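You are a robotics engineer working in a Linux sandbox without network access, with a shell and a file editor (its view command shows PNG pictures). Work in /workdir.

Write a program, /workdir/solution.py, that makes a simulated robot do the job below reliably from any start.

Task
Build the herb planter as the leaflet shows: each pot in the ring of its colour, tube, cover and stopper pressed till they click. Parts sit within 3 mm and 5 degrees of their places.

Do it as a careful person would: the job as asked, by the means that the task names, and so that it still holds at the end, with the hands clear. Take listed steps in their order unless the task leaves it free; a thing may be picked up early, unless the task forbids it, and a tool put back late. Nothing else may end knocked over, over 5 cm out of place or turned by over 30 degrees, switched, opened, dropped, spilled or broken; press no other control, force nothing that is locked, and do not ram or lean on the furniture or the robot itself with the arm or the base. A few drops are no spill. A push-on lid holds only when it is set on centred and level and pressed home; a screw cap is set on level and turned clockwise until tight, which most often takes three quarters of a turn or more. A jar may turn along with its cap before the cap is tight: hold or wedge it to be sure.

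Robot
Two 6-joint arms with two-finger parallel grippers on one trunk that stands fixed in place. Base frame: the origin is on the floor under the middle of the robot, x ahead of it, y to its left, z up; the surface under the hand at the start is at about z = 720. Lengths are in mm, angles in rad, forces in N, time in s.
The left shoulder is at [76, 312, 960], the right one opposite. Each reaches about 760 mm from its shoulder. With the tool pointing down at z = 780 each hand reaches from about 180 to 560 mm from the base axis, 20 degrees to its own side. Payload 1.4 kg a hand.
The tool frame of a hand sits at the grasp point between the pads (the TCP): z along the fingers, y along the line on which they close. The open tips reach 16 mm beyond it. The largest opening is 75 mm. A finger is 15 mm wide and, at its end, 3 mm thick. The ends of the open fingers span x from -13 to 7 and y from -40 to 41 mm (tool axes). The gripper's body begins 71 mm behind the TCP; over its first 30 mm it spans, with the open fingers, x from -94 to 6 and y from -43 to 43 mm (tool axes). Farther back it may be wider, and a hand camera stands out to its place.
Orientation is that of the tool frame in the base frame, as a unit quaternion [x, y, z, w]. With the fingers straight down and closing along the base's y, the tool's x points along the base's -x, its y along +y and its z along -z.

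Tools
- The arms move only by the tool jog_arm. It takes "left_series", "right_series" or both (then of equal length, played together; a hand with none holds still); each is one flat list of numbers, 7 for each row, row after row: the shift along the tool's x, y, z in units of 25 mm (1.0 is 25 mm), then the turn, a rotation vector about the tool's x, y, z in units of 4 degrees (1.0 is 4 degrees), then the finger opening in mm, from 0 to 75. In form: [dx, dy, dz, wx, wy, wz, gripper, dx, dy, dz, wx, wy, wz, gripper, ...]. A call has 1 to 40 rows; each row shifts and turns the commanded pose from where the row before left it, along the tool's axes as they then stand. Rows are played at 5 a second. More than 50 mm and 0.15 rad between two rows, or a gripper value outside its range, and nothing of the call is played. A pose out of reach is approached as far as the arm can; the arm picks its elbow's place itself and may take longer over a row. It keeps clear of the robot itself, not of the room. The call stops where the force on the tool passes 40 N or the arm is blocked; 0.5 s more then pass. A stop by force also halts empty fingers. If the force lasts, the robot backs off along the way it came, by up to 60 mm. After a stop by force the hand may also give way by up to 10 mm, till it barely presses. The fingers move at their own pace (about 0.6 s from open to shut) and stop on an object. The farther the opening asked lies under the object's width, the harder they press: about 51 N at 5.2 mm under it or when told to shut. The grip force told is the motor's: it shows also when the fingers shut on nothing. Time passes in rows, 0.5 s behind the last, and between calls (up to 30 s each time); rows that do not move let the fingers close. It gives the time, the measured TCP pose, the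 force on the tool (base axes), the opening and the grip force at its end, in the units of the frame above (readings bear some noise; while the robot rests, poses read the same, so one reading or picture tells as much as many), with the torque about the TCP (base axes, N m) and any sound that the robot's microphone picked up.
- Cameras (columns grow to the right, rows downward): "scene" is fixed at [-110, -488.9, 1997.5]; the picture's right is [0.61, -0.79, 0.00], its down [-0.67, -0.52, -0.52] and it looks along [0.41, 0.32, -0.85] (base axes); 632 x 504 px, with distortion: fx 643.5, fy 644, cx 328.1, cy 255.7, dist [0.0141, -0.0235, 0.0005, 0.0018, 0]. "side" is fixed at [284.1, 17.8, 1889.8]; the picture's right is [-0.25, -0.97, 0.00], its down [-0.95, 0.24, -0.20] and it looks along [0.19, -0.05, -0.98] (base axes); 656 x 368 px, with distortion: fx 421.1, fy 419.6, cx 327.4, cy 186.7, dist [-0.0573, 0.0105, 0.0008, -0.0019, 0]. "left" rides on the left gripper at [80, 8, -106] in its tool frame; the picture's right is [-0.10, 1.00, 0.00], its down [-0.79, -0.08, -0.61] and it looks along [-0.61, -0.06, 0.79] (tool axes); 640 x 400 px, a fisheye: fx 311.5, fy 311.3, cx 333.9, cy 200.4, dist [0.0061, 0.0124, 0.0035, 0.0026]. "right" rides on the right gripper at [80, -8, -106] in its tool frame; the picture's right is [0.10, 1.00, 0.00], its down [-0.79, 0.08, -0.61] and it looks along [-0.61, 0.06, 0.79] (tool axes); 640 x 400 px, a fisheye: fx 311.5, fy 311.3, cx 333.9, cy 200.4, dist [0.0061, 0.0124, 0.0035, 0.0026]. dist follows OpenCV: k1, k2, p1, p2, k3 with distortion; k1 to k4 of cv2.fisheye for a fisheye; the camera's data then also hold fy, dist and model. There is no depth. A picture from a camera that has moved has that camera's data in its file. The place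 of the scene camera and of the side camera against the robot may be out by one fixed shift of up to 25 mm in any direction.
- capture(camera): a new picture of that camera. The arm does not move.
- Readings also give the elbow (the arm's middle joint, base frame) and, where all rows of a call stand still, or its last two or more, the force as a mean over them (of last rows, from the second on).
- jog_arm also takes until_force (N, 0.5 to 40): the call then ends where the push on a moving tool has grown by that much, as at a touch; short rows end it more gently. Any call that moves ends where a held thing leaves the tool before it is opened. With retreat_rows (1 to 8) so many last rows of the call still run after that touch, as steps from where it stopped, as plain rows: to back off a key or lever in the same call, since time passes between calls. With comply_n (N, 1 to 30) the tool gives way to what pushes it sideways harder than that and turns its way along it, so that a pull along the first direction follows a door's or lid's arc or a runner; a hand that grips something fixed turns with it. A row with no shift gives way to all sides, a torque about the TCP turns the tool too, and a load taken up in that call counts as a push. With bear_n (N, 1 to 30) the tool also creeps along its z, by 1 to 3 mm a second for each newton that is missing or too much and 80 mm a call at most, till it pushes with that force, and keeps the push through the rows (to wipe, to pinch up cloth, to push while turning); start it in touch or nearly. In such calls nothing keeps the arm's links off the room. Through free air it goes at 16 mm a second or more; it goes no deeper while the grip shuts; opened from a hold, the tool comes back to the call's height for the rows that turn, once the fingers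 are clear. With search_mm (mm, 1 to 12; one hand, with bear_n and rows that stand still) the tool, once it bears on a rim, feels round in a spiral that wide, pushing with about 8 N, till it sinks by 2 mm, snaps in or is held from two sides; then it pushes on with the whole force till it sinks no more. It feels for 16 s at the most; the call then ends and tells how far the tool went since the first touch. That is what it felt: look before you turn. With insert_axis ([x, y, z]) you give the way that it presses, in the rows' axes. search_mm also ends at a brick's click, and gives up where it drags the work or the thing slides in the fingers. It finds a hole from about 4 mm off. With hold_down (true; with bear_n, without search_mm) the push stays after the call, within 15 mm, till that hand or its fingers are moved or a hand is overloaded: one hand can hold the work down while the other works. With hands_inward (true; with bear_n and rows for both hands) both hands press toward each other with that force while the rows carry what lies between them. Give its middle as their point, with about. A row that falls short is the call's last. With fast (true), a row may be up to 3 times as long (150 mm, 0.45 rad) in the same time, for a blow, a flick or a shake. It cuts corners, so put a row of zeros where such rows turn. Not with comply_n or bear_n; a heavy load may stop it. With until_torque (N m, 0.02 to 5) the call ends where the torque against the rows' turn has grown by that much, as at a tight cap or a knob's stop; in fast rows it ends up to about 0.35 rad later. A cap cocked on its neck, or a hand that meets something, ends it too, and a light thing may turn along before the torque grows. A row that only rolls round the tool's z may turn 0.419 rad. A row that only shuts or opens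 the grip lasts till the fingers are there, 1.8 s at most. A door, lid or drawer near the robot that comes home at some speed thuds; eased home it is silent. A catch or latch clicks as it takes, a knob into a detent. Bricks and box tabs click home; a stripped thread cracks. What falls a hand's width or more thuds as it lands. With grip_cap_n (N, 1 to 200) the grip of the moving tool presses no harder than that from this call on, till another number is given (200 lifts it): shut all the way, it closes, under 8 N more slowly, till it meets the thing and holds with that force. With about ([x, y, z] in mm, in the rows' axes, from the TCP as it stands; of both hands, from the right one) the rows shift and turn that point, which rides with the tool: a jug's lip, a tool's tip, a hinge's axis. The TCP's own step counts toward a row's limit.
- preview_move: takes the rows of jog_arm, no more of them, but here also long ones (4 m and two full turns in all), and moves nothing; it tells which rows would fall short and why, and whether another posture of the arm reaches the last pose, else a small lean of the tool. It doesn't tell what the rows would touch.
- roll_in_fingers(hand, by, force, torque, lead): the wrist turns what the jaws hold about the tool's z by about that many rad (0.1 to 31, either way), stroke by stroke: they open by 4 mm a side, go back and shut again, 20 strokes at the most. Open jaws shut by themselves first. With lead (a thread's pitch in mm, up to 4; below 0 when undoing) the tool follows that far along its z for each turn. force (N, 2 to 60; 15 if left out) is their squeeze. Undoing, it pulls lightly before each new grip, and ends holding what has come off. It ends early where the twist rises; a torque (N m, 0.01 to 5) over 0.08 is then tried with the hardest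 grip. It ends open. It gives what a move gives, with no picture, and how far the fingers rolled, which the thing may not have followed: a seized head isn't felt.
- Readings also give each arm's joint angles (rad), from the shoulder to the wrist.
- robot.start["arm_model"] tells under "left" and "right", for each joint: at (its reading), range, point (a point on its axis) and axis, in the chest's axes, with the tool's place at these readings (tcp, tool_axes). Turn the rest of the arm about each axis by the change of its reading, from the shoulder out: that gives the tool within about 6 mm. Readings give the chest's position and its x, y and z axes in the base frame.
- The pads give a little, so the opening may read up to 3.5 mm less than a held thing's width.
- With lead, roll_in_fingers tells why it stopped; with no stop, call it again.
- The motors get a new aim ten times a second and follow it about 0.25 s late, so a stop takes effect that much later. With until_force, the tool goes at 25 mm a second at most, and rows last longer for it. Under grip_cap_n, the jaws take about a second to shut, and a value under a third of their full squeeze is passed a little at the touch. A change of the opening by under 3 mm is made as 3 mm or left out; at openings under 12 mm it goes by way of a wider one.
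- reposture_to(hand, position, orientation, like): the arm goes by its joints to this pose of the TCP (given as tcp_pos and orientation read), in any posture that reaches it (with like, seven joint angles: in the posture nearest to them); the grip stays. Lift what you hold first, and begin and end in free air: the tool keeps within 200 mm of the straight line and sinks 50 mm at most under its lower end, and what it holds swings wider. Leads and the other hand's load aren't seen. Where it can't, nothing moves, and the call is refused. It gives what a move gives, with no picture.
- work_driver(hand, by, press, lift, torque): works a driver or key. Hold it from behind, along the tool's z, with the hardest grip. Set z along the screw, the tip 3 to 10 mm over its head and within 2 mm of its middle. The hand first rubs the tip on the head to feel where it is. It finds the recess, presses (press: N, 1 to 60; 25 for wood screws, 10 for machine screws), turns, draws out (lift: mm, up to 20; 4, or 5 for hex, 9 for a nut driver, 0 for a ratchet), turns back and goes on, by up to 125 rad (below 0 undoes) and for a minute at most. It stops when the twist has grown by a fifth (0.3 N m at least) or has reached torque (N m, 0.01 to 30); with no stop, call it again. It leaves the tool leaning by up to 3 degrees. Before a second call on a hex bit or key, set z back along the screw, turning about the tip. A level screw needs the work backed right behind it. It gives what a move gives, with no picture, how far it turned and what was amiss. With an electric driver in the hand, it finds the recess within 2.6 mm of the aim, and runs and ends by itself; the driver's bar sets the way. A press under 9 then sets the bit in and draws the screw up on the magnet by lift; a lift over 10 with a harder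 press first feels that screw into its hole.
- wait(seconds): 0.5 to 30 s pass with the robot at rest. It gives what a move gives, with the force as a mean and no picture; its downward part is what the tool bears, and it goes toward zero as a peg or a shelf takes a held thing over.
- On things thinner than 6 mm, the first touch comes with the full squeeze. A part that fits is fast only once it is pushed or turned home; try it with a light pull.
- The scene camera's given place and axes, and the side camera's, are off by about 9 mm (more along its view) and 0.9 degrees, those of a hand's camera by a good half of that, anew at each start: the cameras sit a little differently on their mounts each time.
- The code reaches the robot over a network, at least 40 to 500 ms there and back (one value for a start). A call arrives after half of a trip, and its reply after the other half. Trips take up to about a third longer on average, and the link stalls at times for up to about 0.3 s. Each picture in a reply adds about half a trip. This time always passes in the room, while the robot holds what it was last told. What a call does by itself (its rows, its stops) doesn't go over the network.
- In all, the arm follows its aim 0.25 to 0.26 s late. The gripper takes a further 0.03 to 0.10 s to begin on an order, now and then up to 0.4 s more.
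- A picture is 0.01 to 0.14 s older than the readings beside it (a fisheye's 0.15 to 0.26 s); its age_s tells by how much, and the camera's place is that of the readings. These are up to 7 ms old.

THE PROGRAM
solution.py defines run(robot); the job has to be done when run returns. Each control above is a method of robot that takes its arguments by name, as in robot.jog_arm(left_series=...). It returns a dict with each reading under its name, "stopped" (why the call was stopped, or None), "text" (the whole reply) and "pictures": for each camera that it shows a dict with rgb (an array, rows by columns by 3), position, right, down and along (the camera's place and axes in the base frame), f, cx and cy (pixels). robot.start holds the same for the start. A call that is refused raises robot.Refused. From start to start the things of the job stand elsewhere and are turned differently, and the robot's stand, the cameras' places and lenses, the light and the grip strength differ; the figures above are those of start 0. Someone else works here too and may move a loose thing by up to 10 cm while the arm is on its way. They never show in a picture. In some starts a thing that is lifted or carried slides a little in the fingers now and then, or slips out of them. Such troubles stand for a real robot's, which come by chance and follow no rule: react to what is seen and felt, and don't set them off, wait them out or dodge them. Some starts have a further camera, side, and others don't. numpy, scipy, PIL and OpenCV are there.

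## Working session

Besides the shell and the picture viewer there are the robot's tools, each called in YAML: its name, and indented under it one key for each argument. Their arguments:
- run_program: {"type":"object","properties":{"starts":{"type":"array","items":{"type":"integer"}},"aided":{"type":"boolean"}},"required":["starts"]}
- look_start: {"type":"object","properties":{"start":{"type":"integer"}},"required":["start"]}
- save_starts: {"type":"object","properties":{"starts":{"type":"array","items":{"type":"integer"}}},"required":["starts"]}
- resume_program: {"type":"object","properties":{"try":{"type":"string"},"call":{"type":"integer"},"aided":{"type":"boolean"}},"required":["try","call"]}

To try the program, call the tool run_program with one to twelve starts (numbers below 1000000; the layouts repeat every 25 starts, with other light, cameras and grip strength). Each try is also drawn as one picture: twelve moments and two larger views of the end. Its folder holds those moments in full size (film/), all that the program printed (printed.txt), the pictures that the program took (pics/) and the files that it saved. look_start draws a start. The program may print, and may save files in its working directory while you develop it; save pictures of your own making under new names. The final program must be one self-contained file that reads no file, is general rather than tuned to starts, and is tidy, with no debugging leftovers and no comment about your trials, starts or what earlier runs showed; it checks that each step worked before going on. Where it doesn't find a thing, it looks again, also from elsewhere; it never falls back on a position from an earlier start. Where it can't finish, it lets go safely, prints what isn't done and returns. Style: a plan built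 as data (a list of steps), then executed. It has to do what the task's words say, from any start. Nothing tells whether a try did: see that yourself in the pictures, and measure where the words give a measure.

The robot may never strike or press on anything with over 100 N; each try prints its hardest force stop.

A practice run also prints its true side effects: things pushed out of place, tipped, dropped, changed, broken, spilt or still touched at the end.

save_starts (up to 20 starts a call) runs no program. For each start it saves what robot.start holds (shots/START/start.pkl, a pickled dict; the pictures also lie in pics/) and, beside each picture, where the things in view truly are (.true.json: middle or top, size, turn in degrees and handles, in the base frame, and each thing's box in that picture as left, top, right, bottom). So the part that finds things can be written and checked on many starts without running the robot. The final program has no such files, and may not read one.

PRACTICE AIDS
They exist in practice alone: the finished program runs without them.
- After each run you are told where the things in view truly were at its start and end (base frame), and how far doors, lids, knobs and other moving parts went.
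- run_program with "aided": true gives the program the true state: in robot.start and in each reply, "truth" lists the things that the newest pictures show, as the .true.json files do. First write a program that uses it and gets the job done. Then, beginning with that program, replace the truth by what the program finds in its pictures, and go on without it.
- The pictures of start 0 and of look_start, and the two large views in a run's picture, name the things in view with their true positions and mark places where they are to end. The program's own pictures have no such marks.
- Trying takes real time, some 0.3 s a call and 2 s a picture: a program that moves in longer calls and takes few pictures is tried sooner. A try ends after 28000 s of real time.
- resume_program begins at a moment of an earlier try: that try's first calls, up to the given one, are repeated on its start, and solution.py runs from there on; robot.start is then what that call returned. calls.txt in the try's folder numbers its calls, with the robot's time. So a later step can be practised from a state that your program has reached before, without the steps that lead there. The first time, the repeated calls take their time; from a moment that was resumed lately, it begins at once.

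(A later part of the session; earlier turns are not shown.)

```bash
cd /workdir && cat src/p6*
```

```text
# ------------------------------------------------------------------------------------- choosing grasps and paths

PAD = np.array([-1.5, 0.0, 10.5])
SPINS = np.array([turn(Z, a) for a in np.arange(0, 360, 15) * DEG])
FINGER_POINTS = {side: shape.surface(7) for side, shape in FINGERS.items()}
HAND_POINTS = np.vstack([PALM.surface(19), CAMERA_MOUNT.surface(19)])
PLATFORM = Shape([box((-200, 164), (-430, 430), (790, 860))]
                 + [apply(shift(60, 300 * side), frustum(850, 64, 1007, 64, 12)) for side in SIDE.values()])
# Spheres (x, y, z, radius) in the tool's frame that the robot keeps off its platform.
BUMPERS = np.array([(84, 0, -120, 15), (-42, 0, -178, 32), (-42, 0, -215, 32), (-11, 0, -5, 33), (-83, 53, -60, 12),
                    (-83, -53, -60, 12), (-19, 28, -48, 39), (-19, -28, -48, 39)], float)
SPINE = box((-44,), (0,), (-235, -200, -165, -130))
RAISE = np.array([0, -1, 0, 1, 0, 0])
HOME = ((260, 420, 960), 20, 0)
MEETINGS = np.array([pose(point) @ attitude for attitude in
                     [tool_pose((0, 0, 0), heading * DEG, lean * DEG) @ spin
                      for heading in range(-120, 121, 30) for lean in (15, 35, 55, 75) for spin in SPINS[::2]]
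                     for point in box((350, 420, 490), (-110, -20, 70, 160), (850, 910, 970))])

# tool: its pose in the part's frame; width: of the part there; opening: with which the fingers come;
# cost: how much less it is liked than the best.
Grasp = namedtuple("Grasp", "tool width opening cost")
# A grasp as an arm can use it, with the tool's pose in the base frame.
Choice = namedtuple("Choice", "rating arm grasp tool")


def grasp_at(point, heading, lean, width, cost=0.0):
    return Grasp(tool_pose(point, heading * DEG, lean * DEG) @ pose(-PAD), width, min(75.0, width + 18), cost)


def end_grasps(height, width):
    """From above a round part, as it goes into its seat."""
    return [grasp_at((0, 0, height), 0, lean, width, abs(lean - 3) / 50) for lean in (-10, 0, 8, 16, 24, 32, 40, 48, 56)]


def side_grasps(*places):
    """Across a round part at each (height, width), as it is taken while it lies."""
    return [grasp_at((0, 0, height), 0, 90 * end + lean, width, abs(lean - 10) / 100 + 0.1 * i)
            for i, (height, width) in enumerate(places) for end in (1, -1) for lean in (-12, 0, 12, 24, 36, 48)]


def lengthwise_grasps(length):
    """From end to end of a short round part."""
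    return [Grasp(shift(z=length / 2) @ turn(X, np.pi / 2) @ pose(-PAD), length, length + 18, 0.6)]


def wall_grasps(places, width):
    """Astride a wall at each (point, direction of the wall in degrees, cost)."""
    return [grasp_at(point, heading + flip, lean, width, cost + abs(lean) / 120)
            for point, heading, cost in places for flip in (0, 180) for lean in (-12, 0, 12, 24, 36)]


def station(arm, point, heading, lean):
    """A tool pose given for the left arm (angles in degrees), mirrored for the right one."""
    return tool_pose(np.multiply(point, (1, arm.side, 1)), arm.side * heading * DEG, lean * DEG)


def backed_off(mm):
    return lambda tools: tools @ shift(z=-mm)


def raised(mm):
    return lambda tools: shift(z=mm) @ tools


def narrowed(grasps, slack, cost=0.0):
    return [grasp._replace(opening=grasp.width + slack, cost=grasp.cost + cost) for grasp in grasps]


def skewed(grasps):
    """Grasps that come at a lying part askew; it turns as the fingers close."""
    return [Grasp(pose(pad) @ turn(X, angle * DEG) @ pose(-pad) @ grasp.tool, grasp.width, min(75.0, grasp.width + extra), cost)
            for grasp in grasps for pad in [apply(grasp.tool, PAD)] for side in (1, -1)
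            for angle, extra, cost in ((20 * side, 19, grasp.cost), (38 * side, 30, grasp.cost + 1))]


def shallower(grasps, mm):
    return [grasp._replace(tool=grasp.tool @ shift(z=-mm)) for grasp in grasps]


class Planner:
    """Rates tool poses by the room round the gripper and in the joints, and finds clear paths."""

    def __init__(self, scene, balks):
        self.scene, self.balks = scene, balks

    def carried(self, arm):
        return [body for body in self.scene.known() if body.parent is arm]

    def obstacles(self, arm=None, without=()):
        things = [(body.shape.padded if body.rolls else body.shape, self.scene.where(body)) for body in self.scene.known()
                  if body not in without and (arm is None or body.holder is not arm)]
        for other in self.scene.arms:
            if arm is not None and other is not arm and other not in without:
                links = link_frames(other.side, other.joints + other.correction)
                things += self.gripper(other.tool, other.opening) + [(FOREARM, links[2]), (WRIST, links[3])]
        return things

    @staticmethod
    def gripper(tool, opening):
        return [(PALM, tool), (CAMERA_MOUNT, tool)] + [(shape, tool @ shift(y=side * opening / 2))
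                                                       for side, shape in FINGERS.items()]

    @staticmethod
    def gaps(poses, points, obstacles, floor=True, far=40.0):
        """For each pose, how far the points that ride on it are from the obstacles and the table."""
        world = carry(poses, points)
        gap = np.minimum(far, world[..., 2] - TABLE) if floor else np.full(world.shape[:2], far)
        for shape, T in obstacles:
            local = apply(inv(T), world)
            near = np.all((local > shape.corners.min(0) - far) & (local < shape.corners.max(0) + far), -1)
            if near.any():
                gap[near] = np.minimum(gap[near], shape.distance(local[near]))
        return gap.min(1)

    def room(self, tools, opening, obstacles, far=20.0, floor=True):
        """Room round the gripper; the coarsely known body of the hand needs more than the fingers."""
        fingers = np.vstack([points + Y * side * opening / 2 for side, points in FINGER_POINTS.items()])
        room = np.minimum(self.gaps(tools, fingers, obstacles, floor, far), self.gaps(tools, HAND_POINTS, obstacles, floor, far + 6) - 6)
        if floor:
            off_platform = (PLATFORM.distance(carry(tools, BUMPERS[:, :3])) - BUMPERS[:, 3]).min(1)
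            room = np.minimum(room, off_platform - 10 * (1 + self.balks["the robot's body"]))
        return room

    def rate(self, arm, tools, opening, obstacles, ways, needed=1.0):
        """From 0 to 2 for tool poses that can be taken and left by the ways (poses to apply); -inf for the others."""
        stages = [tools] + [way(tools) for way in ways]
        margin = np.min([joint_margin(arm.reading_for(stage)) for stage in stages], 0)
        good = np.flatnonzero(margin > 0.07)
        rating = np.full(len(tools), -np.inf)
        if len(good):
            room = np.min([self.room(stage[good], opening, obstacles, 8.0) for stage in
                           [tools] + [(tools + stage) / 2 for stage in stages[1:]] + stages[1:]], 0)
            ease = ramp(margin[good], 0, 0.45) - stretch(arm.reading_for(tools[good]))
            rating[good] = np.where(room > needed, ramp(room, 0, 8) + ease, -np.inf)
        return rating

    def path(self, arm, goal):
        """Joint readings that lead to a goal, round or over the things in the way; None if there is no clear path."""
        obstacles = self.obstacles(arm)
        load = [apply(inv(arm.tool) @ self.scene.where(body), body.shape.points) for body in self.scene.known() if body.holder is arm]

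        def gaps(qs):
            tools = np.array([forward(arm.side, q + arm.correction) for q in qs])
            return tools, np.min([self.room(tools, max(arm.opening, arm.grip), obstacles, 28.0)]
                                 + [self.gaps(tools, points, obstacles + [(PLATFORM, np.eye(4))], far=28.0) for points in load], 0)

        ends, end_gaps = gaps([arm.joints, goal])

        def shortfall(stations):
            if len(stations) < 2:
                return 0
            tools, gap = gaps(np.vstack([np.linspace(a, b, int(np.abs(b - a).max() / 0.05) + 2) for a, b in zip(stations, stations[1:])]))
            wanted = end_gaps + 0.2 * norm(tools[:, None, :3, 3] - ends[:, :3, 3]) - 2
            return max(0, (np.minimum(25, wanted.min(1)) - gap).max())

        def detours(q, tool):
            ways = [[np.clip(q + RAISE * angle, JOINT_LOW + 0.1, JOINT_HIGH - 0.1)] for angle in (0.12, 0.25, 0.42)]
            ways += [[arm.reading_for(away(mm)(tool)) for mm in steps] for away in (backed_off, raised) for steps in ((70,), (50, 100, 150))]
            return [([q], 0)] + [([q, *way], shortfall([q, *way])) for way in ways if joint_margin(np.array(way)).min() > 0.05]

        if shortfall([arm.joints, goal]) == 0:
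            return [goal]
        best, home = (14, None), arm.reading_for(station(arm, *HOME))
        pairs = sorted(itertools.product(detours(arm.joints, ends[0]), detours(goal, ends[1])),
                       key=lambda pair: norm(pair[0][0][-1] - arm.joints) + norm(pair[1][0][-1] - goal))
        for via, ((up, first), (down, last)) in itertools.product(([], [home]), pairs):
            if max(first, last) < best[0] - 1:
                worst = max(first, last, shortfall([up[-1], *via, down[-1]]))
                if worst < best[0] - 1:
                    best = (worst, up[1:] + via + down[::-1])
        return best[1]

    @staticmethod
    def spacing(tools, other):
        """How far the wrist is from that of the other hand, at each of some tool poses."""
        return norm(carry(tools, SPINE)[:, :, None] - apply(other, SPINE)).min((1, 2))

    def path_to_view(self, arm, point, distance, used, target, others, slant):
        """A path to where the hand camera has a point in the clear part of its picture; None if there is none.

        The view should differ from the used ones and the tool lean by about the slant (degrees).  It keeps away from
        the other hand at each of its poses, others.
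        """
        mount, spacing = arm.camera.local[:3, 3], 148 + 15 * self.balks["the other arm"]
        options = box(np.arange(-180, 180, 15), (-15, 0, 12, 25, 40, 55), distance + np.array([0, 45, 90]), (0, -0.5, 0.5))
        tools = np.array([tool_pose(point, heading * DEG, lean * DEG) @ pose(-unit([-0.37, aside, 0.93]) * d - mount)
                          for heading, lean, d, aside in options])
        readings = arm.reading_for(tools)
        good = np.flatnonzero((joint_margin(readings) > 0.15) & (tools[:, 2, 3] > TABLE + 95)
                              & np.all([self.spacing(tools, other) > spacing for other in others], 0))
        if not len(good):
            return None
        hands = [piece for other in others for piece in self.gripper(other, 75)]
        _, lean, d, aside = options[good].T
        cost = (d - distance) / 90 + np.abs(lean - slant) / 40 + 1.5 * np.abs(aside) + 0.3 * np.abs(readings[good] - arm.joints).max(1)
        for earlier in used:
            cost += 2 * ramp(-norm(tools[good, :3, 0] - earlier[:3, 0]), -1.1, 0)
        eyes = tools[good, :3, :3] @ mount + tools[good, :3, 3]
        for shape, T in self.obstacles(arm, [target]) + hands:
            if shape.distance(apply(inv(T), point + 8 * Z)) > 0:
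                cost += 1.5 * (shape.first_hit(apply(inv(T), point + 8 * Z), apply(inv(T), eyes)) < 1)
        order = good[np.argsort(cost)]
        clear = (i for some in np.array_split(order, 1 + len(order) // 40)
                 for i in some[self.room(tools[some], 75, self.obstacles(arm) + hands, 30.0) > 25])
        return next(filter(None, (self.path(arm, readings[i]) for i in itertools.islice(clear, 5))), None)

    def meeting(self, body, giver, held, taker, grasps):
        """Where and how a round part can go from hand to hand: (rating, the giver's tool, the taker's Choice) or None.

        held is the giver's grasp; grasps are those that the taker can go on with.
        """
        pairs, spacing = [], 120 + 25 * self.balks["the other arm"]
        for grasp in grasps:
            tools = SPINS @ grasp.tool
            coming = np.min([self.room(tools @ shift(z=-mm), grasp.opening, self.gripper(held.tool, held.width + 6), floor=False)
                             for mm in (0, 25, 55)], 0)
            leaving = np.min([self.room(np.linalg.inv(tools) @ held.tool @ shift(z=-mm), held.width + 12,
                                        self.gripper(np.eye(4), grasp.width), floor=False) for mm in (0, 20, 50)], 0)
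            eyes = tools[:, :3, :3] @ taker.camera.local[:3, 3] + tools[:, :3, 3]
            hidden = sum(np.isfinite(shape.first_hit(apply(inv(T), body.shape.centre), apply(inv(T), eyes)))
                         for shape, T in self.gripper(held.tool, held.width + 4))
            room = np.minimum(coming, leaving)
            pairs += [(min(r, 10) / 6 - grasp.cost - 0.7 * h, grasp, tool) for r, h, tool in zip(room, hidden, tools) if r > 2.5]
        obstacles = self.obstacles(None, [body])
        offered = MEETINGS[joint_margin(giver.reading_for(MEETINGS)) > 0.2]
        offered = offered[joint_margin(giver.reading_for(offered @ shift(z=-50))) > 0.1]
        options = []
        for worth, grasp, tool in sorted(pairs, key=lambda pair: -pair[0])[:24]:
            taking = offered @ inv(held.tool) @ tool
            readings = np.array([giver.reading_for(offered), taker.reading_for(taking), taker.reading_for(taking @ shift(z=-60))])
            margin = joint_margin(readings).min(0)
            wrists = [T[:, :3, 3] - 166 * T[:, :3, 2] - 44 * T[:, :3, 0] for T in (offered, taking)]
            apart = taker.side * (wrists[1][:, 1] - wrists[0][:, 1])
            looking_down = -(taking[:, :3, :3] @ taker.camera.local[:3, 2])[:, 2]
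            rating = (worth + ramp(margin, 0.1, 0.5) + 1.5 * ramp(apart, 120, 260) + ramp(looking_down, 0, 0.8)
                      - 3 * stretch(readings).max(0) - (offered[:, 2, 3] - TABLE) / 200)
            rating[(margin < 0.12) | (apart < spacing)] = -np.inf
            options += [(rating[i], offered[i], Choice(0, taker, grasp, taking[i]))
                        for i in np.argsort(-rating)[:12] if rating[i] > -np.inf]
        for rating, offer, choice in sorted(options, key=lambda option: -option[0])[:150]:
            tools = np.array([offer, offer @ shift(z=-50), choice.tool, choice.tool @ shift(z=-60)])
            load = self.gaps((offer @ inv(held.tool))[None], body.shape.points, obstacles)
            if min(self.room(tools, 75, obstacles, 35.0).min(), load[0]) > 25:
                return rating, offer, choice
        return None
```

```bash
cd /workdir && cat src/p7*
```

```text
# ------------------------------------------------------------------------------------ looking, taking, letting go

# Places (x, y, z), headings and leans (degrees) from which the left camera sees its half of the table.
SURVEY = (((300, 300, 930), 0, -10), ((420, 220, 900), -80, 0), ((420, 380, 900), 80, 0), ((450, 300, 890), 0, 10),
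          ((330, 130, 920), -35, 0))
WIDER_SURVEY = (((520, 150, 930), -110, 10), ((560, 330, 940), 20, 35), ((380, 480, 930), 120, 0), ((400, 40, 960), 30, 5),
                ((260, 200, 930), -100, 0), ((520, 60, 960), -30, 40))


class Hands:
    """What the two arms can do with any thing."""

    def __init__(self, robot, bodies):
        self.arms = [Arm("right"), Arm("left")]
        self.scene = Scene(self.arms, bodies)
        self.driver = Driver(robot, self.scene)
        self.planner = Planner(self.scene, self.driver.balks)
        self.grasps, self.squeezes = {}, {}
        self.picture = self.taker = None
        self.front = np.inf  # the table is known to reach this near

    def other(self, arm):
        return self.arms[arm is self.arms[0]]

    def path(self, arm, tool):
        goal = arm.reading_for(tool)
        return self.planner.path(arm, goal) if joint_margin(goal) > 0.02 else None

    def move(self, arm, tool):
        path = self.path(arm, tool)
        if path is None:
            raise Trouble(f"the {arm.name} arm has no clear path")
        self.driver.travel(arm, path)

    def park(self, arm):
        home = station(arm, *HOME)
        if norm(arm.tool[:3, 3] - home[:3, 3]) > 40:
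            self.move(arm, home)

    # ---- looking

    def observe(self, arm, *wanted):
        """Take a picture and follow all that it shows; tells how well the first wanted thing is seen, from 0 to 1."""
        self.picture = picture = self.driver.look(arm)
        marks = {}
        for body in sorted((body for body in self.scene.known() if not body.fixed), key=lambda body: body not in wanted):
            marks[body] = self.scene.track(picture, body)
            if marks[body] is not None:
                body.misses = 0 if marks[body] else body.misses + 1
        for body in list(marks):
            if body.locked and marks[body]:
                body.parent.misses, marks[body.parent] = 0, marks.get(body.parent) or marks[body]
        trace("observe", arm.name, {b.name: m and round(float(m), 2) for b, m in marks.items() if m is not None or b in wanted})
        return marks.get(wanted[0]) or 0

    def sweep(self, arm, stations):
        self.park(self.other(arm))
        arm.grip = arm.grip if arm in self.grasps else 75.0
        pictures = []
        for place in stations:
            path = self.path(arm, station(arm, *place))
            if path:
                self.driver.travel(arm, path)
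                pictures.append(self.driver.look(arm))
        return pictures

    def search(self, pictures, body, area=AREA):
        score = self.scene.search(pictures, body, area)
        self.driver.restore()
        body.misses *= not score
        trace("search", body.name, score, score and self.scene.where(body)[:3, 2:].T.ravel())
        return score

    def view(self, arm, body, point, distance, used, others=None, slant=0):
        """Bring a camera to where it sees a point of a body well; False if there is no such place."""
        others = [self.other(arm).tool] if others is None else others
        path = self.planner.path_to_view(arm, point, distance, used, body, others, slant)
        if path:
            self.driver.travel(arm, path)
        return bool(path)

    def locate(self, body):
        """Make sure of a thing's pose from several sides; if it isn't there, look round for it in ever wider circles."""
        arms, pictures, marks, score = sorted(self.arms, key=lambda arm: arm in self.grasps), [], [], 0
        if body.placed:
            centre, slant = apply(self.scene.where(body), body.shape.centre), 15 * (body.round and not body.rolls)
            arms.sort(key=lambda arm: -arm.side * centre[1] + 2000 * (arm in self.grasps) - 900 * (arm is self.taker))
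            self.taker = None
            for arm in arms:
                used = []
                if len(marks) < 3:
                    self.park(self.other(arm))
                while len(marks) < 3 and self.view(arm, body, centre, 170 + body.shape.radius / 2, used, slant=slant):
                    used.append(arm.tool)
                    marks.append(self.observe(arm, body))
                    pictures.append(self.picture)
                    if sum(mark > (SURE if body.round and not body.parent else 0) for mark in marks) == 2:
                        return
            if body.parent and any(marks):
                body.misses = 0
                return
            score = self.search(pictures, body, centre[:2, None] + [-150, 150])
        for stations, arm in itertools.product((SURVEY, WIDER_SURVEY), arms):
            if score < (CONVINCING if body.round else 0.2):
                pictures += self.sweep(arm, stations)
                score = self.search(pictures, body)
        if not score and not (any(marks) and not body.misses):
            raise Trouble(f"the {body.name} is not to be seen")

    # ---- taking

    def choices(self, arm, body, where, grasps, ways, without=(), needed=1.0):
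        """The grasps, in all their spins, that an arm can use on a body at a pose; the best first."""
        if body.round and abs(where[2, 2]) < 0.7:
            where = where @ turn(Z, np.arctan2(where[2, 1], where[2, 0]))
        spins = SPINS if body.round else np.eye(4)[None]
        obstacles = self.planner.obstacles(arm, [body, self.other(arm), *without])
        found = []
        for grasp in grasps:
            tools = where @ spins @ grasp.tool
            tools = tools[np.abs(tools[:, 2, 1]) < 0.72]
            if len(tools):
                ratings = self.planner.rate(arm, tools, grasp.opening, obstacles, ways, needed)
                found += [Choice(rating - grasp.cost - 2 * abs(tool[2, 1]), arm, grasp, tool)
                          for rating, tool in zip(ratings, tools) if rating > -np.inf]
        return sorted(found, key=lambda choice: -choice.rating)

    def pick_choices(self, arm, body, grasps, without=()):
        """How a body can be picked up: with the fingers wide open or, where there is no room for that, less so."""
        where = self.scene.where(body)
        cramped = narrowed(shallower(grasps, 2.5), 8, 1.5) if abs(where[2, 2]) < 0.7 else []
        return self.choices(arm, body, where, grasps + narrowed(grasps, 10, 0.9) + cramped, (backed_off(55), raised(60)), without)

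    def place_choices(self, arm, body, where, rise, grasps=None):
        """How a body can be brought down to a pose: by some grasps, or as it is held now."""
        if grasps is None:
            held = self.grasps[arm]._replace(tool=inv(body.local))
            return self.choices(arm, body, where, narrowed([held], 6), (backed_off(20), raised(rise - 5)), needed=-0.5)
        return self.choices(arm, body, where, narrowed(grasps, 7), (backed_off(35), raised(rise + 5)), needed=2.0)

    def approach(self, body, choice):
        """Bring the open fingers round a body by sight."""
        arm, grasp, scene, driver = choice.arm, choice.grasp, self.scene, self.driver
        planned = choice.tool @ inv(grasp.tool)

        def target():
            now = scene.where(body)
            if norm(now[:3, 3] - planned[:3, 3]) > 25 or angle_between(now[:3, 2], planned[:3, 2]) > 20 * DEG:
                raise Trouble(f"the {body.name} has moved")
            return (spun_like(now, planned) if body.round else now) @ grasp.tool

        arm.grip, self.taker = grasp.opening, arm
        self.move(arm, target() @ shift(z=-55))
        if not self.observe(arm, body):
            raise Trouble(f"the {body.name} is not before the fingers")
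        driver.straight(arm, arm.tool, target() @ shift(z=-28))
        if not self.observe(arm, body) and body.misses:
            raise Trouble(f"the {body.name} is not before the fingers")
        room = self.planner.room(target()[None], grasp.opening, self.planner.obstacles(arm, [body]), floor=False)[0]
        # Lining up takes some room sideways; where there is little, it is done before the fingers reach the body.
        aloof = 22 * (body.parent in self.arms or min(room, (grasp.opening - grasp.width) / 2) < 6.5)
        lag = np.zeros(3)
        for _ in range(3):
            driver.straight(arm, arm.tool, target() @ shift(z=-8 - aloof))
            driver.settle(arm, target() @ shift(z=-aloof), target()[:3, 2], PAD, 1.6)
            if aloof:
                driver.straight(arm, arm.tool, target() @ pose(lag), speed=8)
                driver.rest()
                trace("descent", apply(inv(arm.tool) @ target(), PAD) - PAD)
                lag += 0.6 * np.clip(apply(inv(arm.tool) @ target(), PAD) - PAD, -4, 4)
            if not self.observe(arm, body) and body.misses:
                raise Trouble(f"the {body.name} is not between the fingers")
            miss = apply(inv(arm.tool) @ target(), PAD) - PAD
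            trace("take miss", body.name, miss, aloof, "room %.1f" % room)
            if np.all(np.abs(miss) < (2, 2.5, 2)):
                break
        self.taker = None

    def take(self, body, choice, squeeze):
        """Go to a body and close the fingers on it."""
        arm, grasp, scene, driver = choice.arm, choice.grasp, self.scene, self.driver
        self.approach(body, choice)
        driver.set_grip(arm, 0, squeeze)
        trace("gripped", arm.opening, driver.reply[arm.name + "_grip_force"])
        if not max(1.5, grasp.width - 5) < arm.opening < (grasp.width + grasp.opening) / 2:
            driver.set_grip(arm, grasp.opening)
            raise Trouble(f"the grip on the {body.name} failed")
        scene.attach(body, arm, (1, 3, 1), (4, 2, 4))
        scene.expect(body, inv(grasp.tool), PAD, (30, 0.3, 30), (1.5, 60, 1.5))
        self.grasps[arm], self.squeezes[body] = grasp, squeeze

    def lift(self, arm, mm):
        self.driver.straight(arm, arm.tool, shift(z=mm) @ arm.tool)

    def holds(self, arm):
        return arm in self.grasps and arm.opening > max(1.5, self.grasps[arm].width - 7)

    def check_hold(self, arm, body, *others):
        """Look at a body in the fingers, where it may have slid."""
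        self.scene.loosen(body, body.freedom(1))
        seen = self.observe(arm, body, *others)
        trace("in hand", body.name, seen, untwist(self.grasps[arm].tool @ (spun_like(body.local, inv(self.grasps[arm].tool)) if body.round else body.local)))
        if not self.holds(arm):
            raise Trouble(f"the {body.name} has left the fingers")
        return seen

    def hand_over(self, body, grasps):
        """Pass a held body to the other hand, which takes it by one of the grasps; False if they cannot meet."""
        giver = body.parent
        taker = self.other(giver)
        held = self.grasps[giver]._replace(tool=inv(body.local))
        found = self.planner.meeting(body, giver, held, taker, grasps)
        if found is None:
            return False
        _, offer, choice = found
        trace("meeting", found[0], offer[:3].T.ravel(), choice.tool[:3].T.ravel())
        self.park(taker)
        self.move(giver, offer)
        self.check_hold(giver, body)
        self.take(body, choice._replace(tool=giver.tool @ inv(offer) @ choice.tool), self.squeezes[body])
        self.release(giver, body, (12,))
        self.park(giver)
        self.check_hold(taker, body)
        return True

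    # ---- letting go

    def release(self, arm, body, slacks=(20, 13, 7)):
        """Open the fingers as far as there is room and draw them back."""
        width, obstacles = self.grasps.pop(arm).width, self.planner.obstacles(arm, [body])
        slack = next((slack for slack in slacks if self.planner.room(arm.tool[None], width + slack, obstacles)[0] > 2), slacks[-1])
        self.driver.relax(arm)
        self.driver.set_grip(arm, width + slack)
        self.scene.strain(arm)
        self.driver.straight(arm, arm.tool, arm.tool @ shift(z=-50))

    def set_down(self, arm, body, where):
        """Lower a held body till it rests at about the given pose."""
        planned = self.place_choices(arm, body, where, 45)
        if not planned:
            raise Trouble(f"the {body.name} cannot be set down there")
        where = planned[0].tool @ body.local

        def tool(height):
            return shift(z=height) @ where @ inv(body.local)

        self.move(arm, tool(45))
        self.check_hold(arm, body)
        self.driver.straight(arm, arm.tool, tool(12))
        self.driver.straight(arm, tool(12), tool(-5), speed=5)
        self.driver.rest()
        self.scene.lay(body, where, 5)
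        self.release(arm, body)

    def free_spots(self, body, attitude, near, keep_clear=()):
        """Poses in which a body with an attitude rests clear of all else on the table or a board, the nearest first."""
        scene = self.scene
        attitude = pose(-apply(attitude, body.shape.centre)) @ attitude
        points = apply(attitude, body.shape.points)
        obstacles = [(other.shape, scene.where(other)) for other in scene.known()
                     if other is not body and "board" not in other.name] + list(keep_clear)
        spots = box(np.arange(self.front + 45, 590, 15), np.arange(-500, 340, 15), (0,))
        for spot in spots[np.argsort(norm(spots[:, :2] - near[:2]))]:
            support = scene.ground(spot + frustum(0, 32, 0, 0, 8))[0]
            if np.ptp(support) == 0 and scene.ground(points + spot)[0].max() <= support[0] < TABLE + 20:
                where = pose(spot + Z * (support[0] - points[:, 2].min())) @ attitude
                if self.planner.gaps(where[None], body.shape.points, obstacles, False)[0] > (25 if body.round else 8):
                    yield where

    def put_down(self, arm, keep_clear=()):
        """Set what a hand holds down on a free spot: upright if it can stand so, else in any way that it can rest."""
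        body = self.planner.carried(arm)[0]
        self.park(self.other(arm))
        for rest, yaws in body.shape.rests[body.shape.topples:]:
            spots = [itertools.islice(self.free_spots(body, turn(Z, yaw) @ rest, np.array([400, 260 * arm.side]), keep_clear), 0, 240, 12)
                     for yaw in sorted(yaws[::1 + len(yaws) // 8], key=np.sin) if rest[2, 2] > -0.9]
            for where in itertools.chain.from_iterable(itertools.zip_longest(*spots)):
                planned = where is not None and self.place_choices(arm, body, where, 45)
                if planned and self.path(arm, shift(z=45) @ planned[0].tool):
                    self.set_down(arm, body, where)
                    return
        raise Trouble(f"there is no place to put the {body.name} down")

    def note_loss(self, arm, body):
        """A body has fallen out of a hand; it will be looked for below it."""
        scene = self.scene
        del self.grasps[arm]
        where = scene.where(body)
        point = apply(where, body.shape.centre)
        rest = spun_like(body.shape.rests[0][0], where)
        scene.lay(body, pose((*point[:2], scene.ground(point[None])[0][0])) @ rest, 10)
        body.misses = 1
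        self.driver.set_grip(arm, 30)
```

```bash
cd /workdir && sed -n 1,290p src/p8*
```

```text
# ------------------------------------------------------------------------------------------------- the job

# host, seat: the part's place.  entry: how far above it the part begins to go in.  tips: its points that go in first.
# tight: it has little play there.  clicks: it has to be pressed home.  spare: how far above its seat it may be let go of.
# squeeze: N.  grasps: to put it in with; other_grasps: only to pick it up with.
Part = namedtuple("Part", "host seat entry tips tight clicks spare squeeze grasps other_grasps")
ORIGIN = np.zeros((1, 3))
PARTS = {
    "deck": Part("planter", shift(z=PLANTER_HEIGHT + DECK_THICKNESS - DECK_LIP), DECK_LIP,
                 box((-118, 118), (-51, 51), (-DECK_THICKNESS,)), True, False, 2, 200,
                 wall_grasps([((x, 47, 14), 0, abs(x - 5) / 40) for x in (5, -20, 30)], 14)
                 + wall_grasps([((-14.5, -16, -6.5), 90, 2)], 24), []),
    "stopper": Part("deck", shift(*STOPPER_HOLE, -9.3), 9.3, ORIGIN, True, True, 0, 200, end_grasps(19.5, 27),
                    side_grasps((15, 27)) + lengthwise_grasps(23)),
    "tube": Part("deck", shift(*TUBE_HOLE, -60), 60, ORIGIN, True, True, 0, 200, end_grasps(70, 32),
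                 side_grasps((35, 26), (22, 26), (46, 26), (10, 26))),
    "float": Part("tube", shift(z=4), 82, ORIGIN, True, False, 7, 200, end_grasps(92.5, 14), side_grasps((20, 17))),
    "cover": Part("tube", shift(z=75), 11, ORIGIN, True, True, 0, 200, end_grasps(33, 34), side_grasps((14, 34), (22, 34))),
    **{colour + " pot": Part("deck", shift(*ring, -42), 42, ORIGIN, False, False, 2, 35, end_grasps(52.5, 54),
                             side_grasps((28, 43.5), (51, 54))) for colour, ring in RINGS.items()},
}
PLANTER_GRASPS = wall_grasps([((x, s * 55, 54), 0, abs(x) / 150) for x in (-70, 0, 70) for s in (1, -1)]
                             + [((s * 122, y, 54), 90, 0.6) for y in (-30, 0, 30) for s in (1, -1)], 6)
# Where fingertips can bear on a part that stands in its seat: on the tube's collar, on the others' tops.
PRESSES = {"stopper": narrowed(end_grasps(31, 0)[:5], 0), "tube": end_grasps(82.5, 26)[:5], "cover": narrowed(end_grasps(57, 0)[:5], 0)}
HOVER, GUIDING_FORCE, GRIPPED_FORCE, PRESS_FORCES = 20, 12, 24, (12, 20, 28, 35, 48)
REACH = 515  # all of the planter has to be this near for the parts to be put in with ease
Misfit = namedtuple("Misfit", "aside up angle")


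def things():
    return [
        Body("pot board", board_shape(), ((330, 640), (50, 450)), slack=0.8, fixed=True, floor=TABLE, top=TABLE + 10),
        Body("parts board", board_shape(), ((330, 640), (-600, -150)), slack=0.8, fixed=True, floor=TABLE, top=TABLE + 10),
        Body("planter", planter_shape(), slack=0.7, floor=TABLE),
        Body("cups", cups_shape(), fixed=True),
        Body("deck", deck_shape()),
        *(Body(colour + " pot", pot_shape(colour), slack=0.4) for colour in RINGS),
        Body("float", float_shape(), slack=0.3),
        Body("cover", cover_shape()),
        Body("tube", tube_shape(), ((250, 705), (-650, -130))),
        Body("stopper", stopper_shape()),
    ]


def between(start, end, count):
    """Poses along a straight slide on the table."""
    angle = wrap(yaw_of(end) - yaw_of(start))
    return np.array([pose(start[:3, 3] + (end - start)[:3, 3] * t, rot(Z * angle * t) @ start[:3, :3])
                     for t in np.linspace(0, 1, count)])


class Job(Hands):
    def __init__(self, robot):
        super().__init__(robot, things())

    def survey(self):
        scene, pictures = self.scene, []
        for arm in self.arms:
            views = self.sweep(arm, SURVEY)
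            if not sum(scene.calibrate(picture) for picture in views):
                raise Trouble(f"the {arm.name} camera does not see its fingers")
            self.driver.restore()
            pictures += views
        self.sketch_boards(pictures)
        loose = [body for body in scene.bodies.values() if not body.fixed]
        for body in loose:
            self.search(pictures, body, body.area)
        self.sketch_boards(pictures)
        for body in loose:
            if not body.placed:
                self.locate(body)
        fronts = [apply(body.local, body.shape.corners)[:, 0].min() for body in scene.known() if "board" in body.name]
        self.front = max(fronts, default=scene["planter"].local[0, 3] - 215) - 45

    def sketch_boards(self, pictures):
        for name, side in (("pot board", 1), ("parts board", -1)):
            self.scene.sketch([picture for picture in pictures if picture.arm.side == side], self.scene[name])
        self.scene.put(self.scene["cups"], self.scene["parts board"], np.eye(4), 0)
        self.driver.restore()

    def align_board(self):
        """While the float stands in its holder, it tells where the parts board is better than the board's own edges do."""
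        board, marker = self.scene["parts board"], self.scene["float"]
        if board.placed and marker.placed and not marker.parent and marker.local[2, 2] > 0.98:
            miss = marker.local[:3, 3] - apply(board.local, FLOAT_HOLDER)
            board.local = pose(miss * [1, 1, 0] * (norm(miss) < 35)) @ board.local

    def locate(self, body):
        super().locate(body)
        self.align_board()

    # ---- bringing the planter within easy reach

    def berth(self):
        """The best place near the robot to slide the planter to, and the loose things that are in the way there."""
        scene, planter = self.scene, self.scene["planter"]
        start = scene.where(planter)
        others = [body for body in scene.known() if body is not planter and body.parent not in self.arms]
        rim = planter.shape.points[planter.shape.points[:, 2] < 45]
        options = []
        for yaw, x, y in itertools.product((-90 * DEG, yaw_of(start)), (375, 395, 415, 432), range(-130, 110, 12)):
            goal = pose((x, y, TABLE), rot(Z * yaw))
            span = apply(goal, planter.shape.corners)[:, 0]
            if span.min() > self.front and span.max() < REACH - 20:
                cost = (x - 375) / 50 + abs(y + 10) / 200 + 0.3 * abs(wrap(yaw - yaw_of(start))) + 0.5 * abs(wrap(yaw + 90 * DEG))
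                options.append((cost, goal))
        best = (np.inf, None, [])
        for cost, goal in sorted(options, key=lambda option: option[0]):
            if cost > best[0]:
                break
            blockers = []
            for body in others:
                gaps = self.planner.gaps(between(start, goal, 9), rim, [(body.shape, scene.where(body))], False, 50.0)
                if body.fixed:
                    cost += 0.05 * max(0, 15 - gaps[1:].min()) + 100 * (gaps[1:].min() < min(2, gaps[0] - 1))
                elif gaps[1:].min() < min(6, gaps[0] - 1) or gaps[-1] < 6:
                    cost += 3
                    blockers.append(body)
                else:
                    cost += (50 - gaps[-1]) / 60 + 0.05 * max(0, 15 - gaps[1:].min())
            best = min(best, (cost, goal, blockers), key=lambda option: option[0])
        trace("berth", best[0], start[:3, 3], yaw_of(start) / DEG, best[1][:3, 3], yaw_of(best[1]) / DEG, [b.name for b in best[2]])
        return best[1:]

    def set_aside(self, body, keep_clear):
        """Put a thing down, as it lies, on the nearest free spot that is clear of some further obstacles."""
        self.locate(body)
        start, picks = self.scene.where(body), self.picks(body)[:12]
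        for where in itertools.islice(self.free_spots(body, start, apply(start, body.shape.centre), keep_clear), 60):
            for choice in picks:
                if self.place_choices(choice.arm, body, where, 45, [choice.grasp]):
                    self.pick_up(body, choice)
                    self.set_down(choice.arm, body, where)
                    self.locate(body)
                    return
        raise Trouble(f"there is no room to set the {body.name} aside")

    def planter_pick(self, arms, goal):
        """The best way for one of some arms to take the planter and slide it to a goal; or None."""
        planter, options = self.scene["planter"], []
        track = between(self.scene.where(planter), goal, 4)[1:]
        for arm in arms:
            obstacles = self.planner.obstacles(arm, [planter, self.scene["deck"], self.other(arm)])
            for choice in self.pick_choices(arm, planter, PLANTER_GRASPS):
                rating = self.planner.rate(arm, track @ choice.grasp.tool, 20, obstacles, [backed_off(50)]).min()
                options += [choice._replace(rating=choice.rating + rating)] * int(rating > -np.inf)
        return max(options, key=lambda option: option.rating, default=None)

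    def lift_deck_clear(self, goal):
        """Hold the deck out of the way, if the other hand can slide the planter meanwhile."""
        deck = self.scene["deck"]
        self.locate(deck)
        for choice in self.picks(deck):
            if self.planter_pick([self.other(choice.arm)], goal):
                self.pick_up(deck, choice)
                return True
        return False

    def slide_planter(self, choice, goal):
        scene, planter, arm = self.scene, self.scene["planter"], choice.arm
        self.park(self.other(arm))
        self.take(planter, choice, 200)
        try:
            aims = arm.reading_for(between(scene.where(planter), goal, 16)[1:] @ inv(planter.local))
            self.driver.travel(arm, list(aims[joint_margin(aims) > 0]), speed=14, pause=2)
        finally:
            self.driver.rest()
            scene.lay(planter, levelled(scene.where(planter), TABLE), 8)
            self.release(arm, planter)

    def draw_planter(self):
        scene, planter, deck = self.scene, self.scene["planter"], self.scene["deck"]
        for _ in range(8):
            for body in scene.known():
                if body.parent in self.arms and body is not deck:
                    self.put_down(body.parent)
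                if body.misses and not body.parent and body is not planter:
                    self.locate(body)
            self.locate(planter)
            start = scene.where(planter)
            if apply(start, planter.shape.corners)[:, 0].max() < REACH and abs(start[1, 3] + 10) < 140:
                return
            goal, blockers = self.berth()
            way = [(planter.shape, T) for T in between(start, goal, 16)]
            choice = self.planter_pick([arm for arm in self.arms if arm not in self.grasps], goal)
            if blockers:
                if blockers != [deck] or not self.lift_deck_clear(goal):
                    self.set_aside(min(blockers, key=lambda body: body is deck), way)
            elif choice:
                self.slide_planter(choice, goal)
            elif self.grasps:
                self.put_down(deck.parent, way)
            else:
                raise Trouble("the planter cannot be gripped")
        raise Trouble("the planter does not come near")

    # ---- fetching the parts

    def seat(self, body):
        part = PARTS[body.name]
        return self.scene.where(self.scene[part.host]) @ part.seat

    def misfit(self, body):
        """How far a part's tips are from their places, sideways and upward, and by which angle it is off."""
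        off, tips = inv(self.seat(body)) @ self.scene.where(body), PARTS[body.name].tips
        miss = apply(off, tips) - tips
        angle = angle_between(off[:3, 2], Z) if body.round else norm(untwist(off)[3:])
        return Misfit(norm(miss[:, :2]).max(), miss[:, 2].max(), angle)

    def sits(self, body):
        """Whether a part is down in its seat, which then leaves it next to no play sideways."""
        if PARTS[body.name].clicks or not body.placed or body.misses:
            return body.locked
        aside, up, angle = self.misfit(body)
        if body.round:
            return -6 < up < 3.5 and aside < 6 and angle < 5 * DEG
        return abs(up) < 4.5 and angle < 6 * DEG and aside < 25

    def depth(self, body):
        """How far a part has gone into its seat; 0 if it is elsewhere."""
        aside, up, angle = self.misfit(body)
        return max(0, PARTS[body.name].entry - up) if aside < 10 and up > -15 and angle < 15 * DEG else 0

    def seatings(self, arm, body, grasps=None):
        """How an arm can put a part in."""
        part = PARTS[body.name]
        return self.place_choices(arm, body, self.seat(body) @ shift(z=part.spare), part.entry + 30 - part.spare, grasps)

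    def usable(self, arm, body):
        """The grasps by which an arm can put a part in, each costing the more the less easily it does so."""
        return [grasp._replace(cost=2 - choice.rating) for grasp in PARTS[body.name].grasps
                for choice in self.seatings(arm, body, [grasp])[:1]]

    def pick_up(self, body, choice):
        part = PARTS[body.name]
        self.park(self.other(choice.arm))
        self.take(body, choice, part.squeeze)
        self.lift(choice.arm, 50 + self.depth(body))
        if not self.check_hold(choice.arm, body):
            self.park(choice.arm)
            self.check_hold(choice.arm, body)

    def picks(self, body, without=()):
        """All the ways in which a free hand can pick a part up, the best first."""
        part = PARTS[body.name]
        return sorted((choice for arm in self.arms if arm not in self.grasps
                       for choice in self.pick_choices(arm, body, part.other_grasps + part.grasps, without)),
                      key=lambda choice: -choice.rating)

    def best_pick(self, body, usable, without=()):
        """The best way to pick a part up so that an arm holds it by a grasp usable to it, at once or after changing hands."""
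        direct = [choice for arm in self.arms for choice in self.pick_choices(arm, body, usable[arm], without)]
        options = sorted(direct, key=lambda choice: -choice.rating)[:1]
        if body.round and not (options and options[0].rating > 0):
            tried = set()
            for choice in self.picks(body, without):
                taker = self.other(choice.arm)
                if len(tried) < (6 if options else 16) and (choice.arm, id(choice.grasp.tool)) not in tried and usable[taker]:
                    tried.add((choice.arm, id(choice.grasp.tool)))
                    found = self.planner.meeting(body, choice.arm, choice.grasp, taker, usable[taker])
                    trace("option", choice.arm.name, round(choice.rating, 2), choice.grasp.tool[:3, 2:].T.ravel(), found and round(found[0], 2))
                    if found:
                        options.append(choice._replace(rating=choice.rating + found[0] - 5))
        return max(options, key=lambda option: option.rating, default=None)

    def any_pick(self, body, needed, without=()):
        """A way to pick a part up only to put it down in a better place, with so much room; or None."""
        part = PARTS[body.name]
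        grasps = part.grasps + part.other_grasps + skewed(part.other_grasps)
        grasps += [grasp._replace(opening=grasp.opening - 8, cost=grasp.cost + 1) for grasp in shallower(grasps, 3)]
        picks = [choice for arm in self.arms for choice in
                 self.choices(arm, body, self.scene.where(body), grasps, (backed_off(55), raised(40)), without, needed)]
        return max(picks, key=lambda choice: choice.rating, default=None)

    def stand_aside(self, body):
        """Take a lying part away and stand it up, so that it cannot roll; False if it cannot be gripped."""
        self.locate(body)
        choice = self.best_pick(body, {arm: PARTS[body.name].grasps for arm in self.arms}) or self.any_pick(body, 1)
        if choice is None:
            return False
        self.pick_up(body, choice)
        if not body.shape.topples and body.local[2, 2] > -0.6:
            self.hand_over(body, PARTS[body.name].grasps[:5])
        self.put_down(body.parent)
        self.locate(body)
        return True

    def fetch(self, body):
        """Pick a part up, or else make room for that.  Only where nothing else helps may the fingers brush past a thing."""
```

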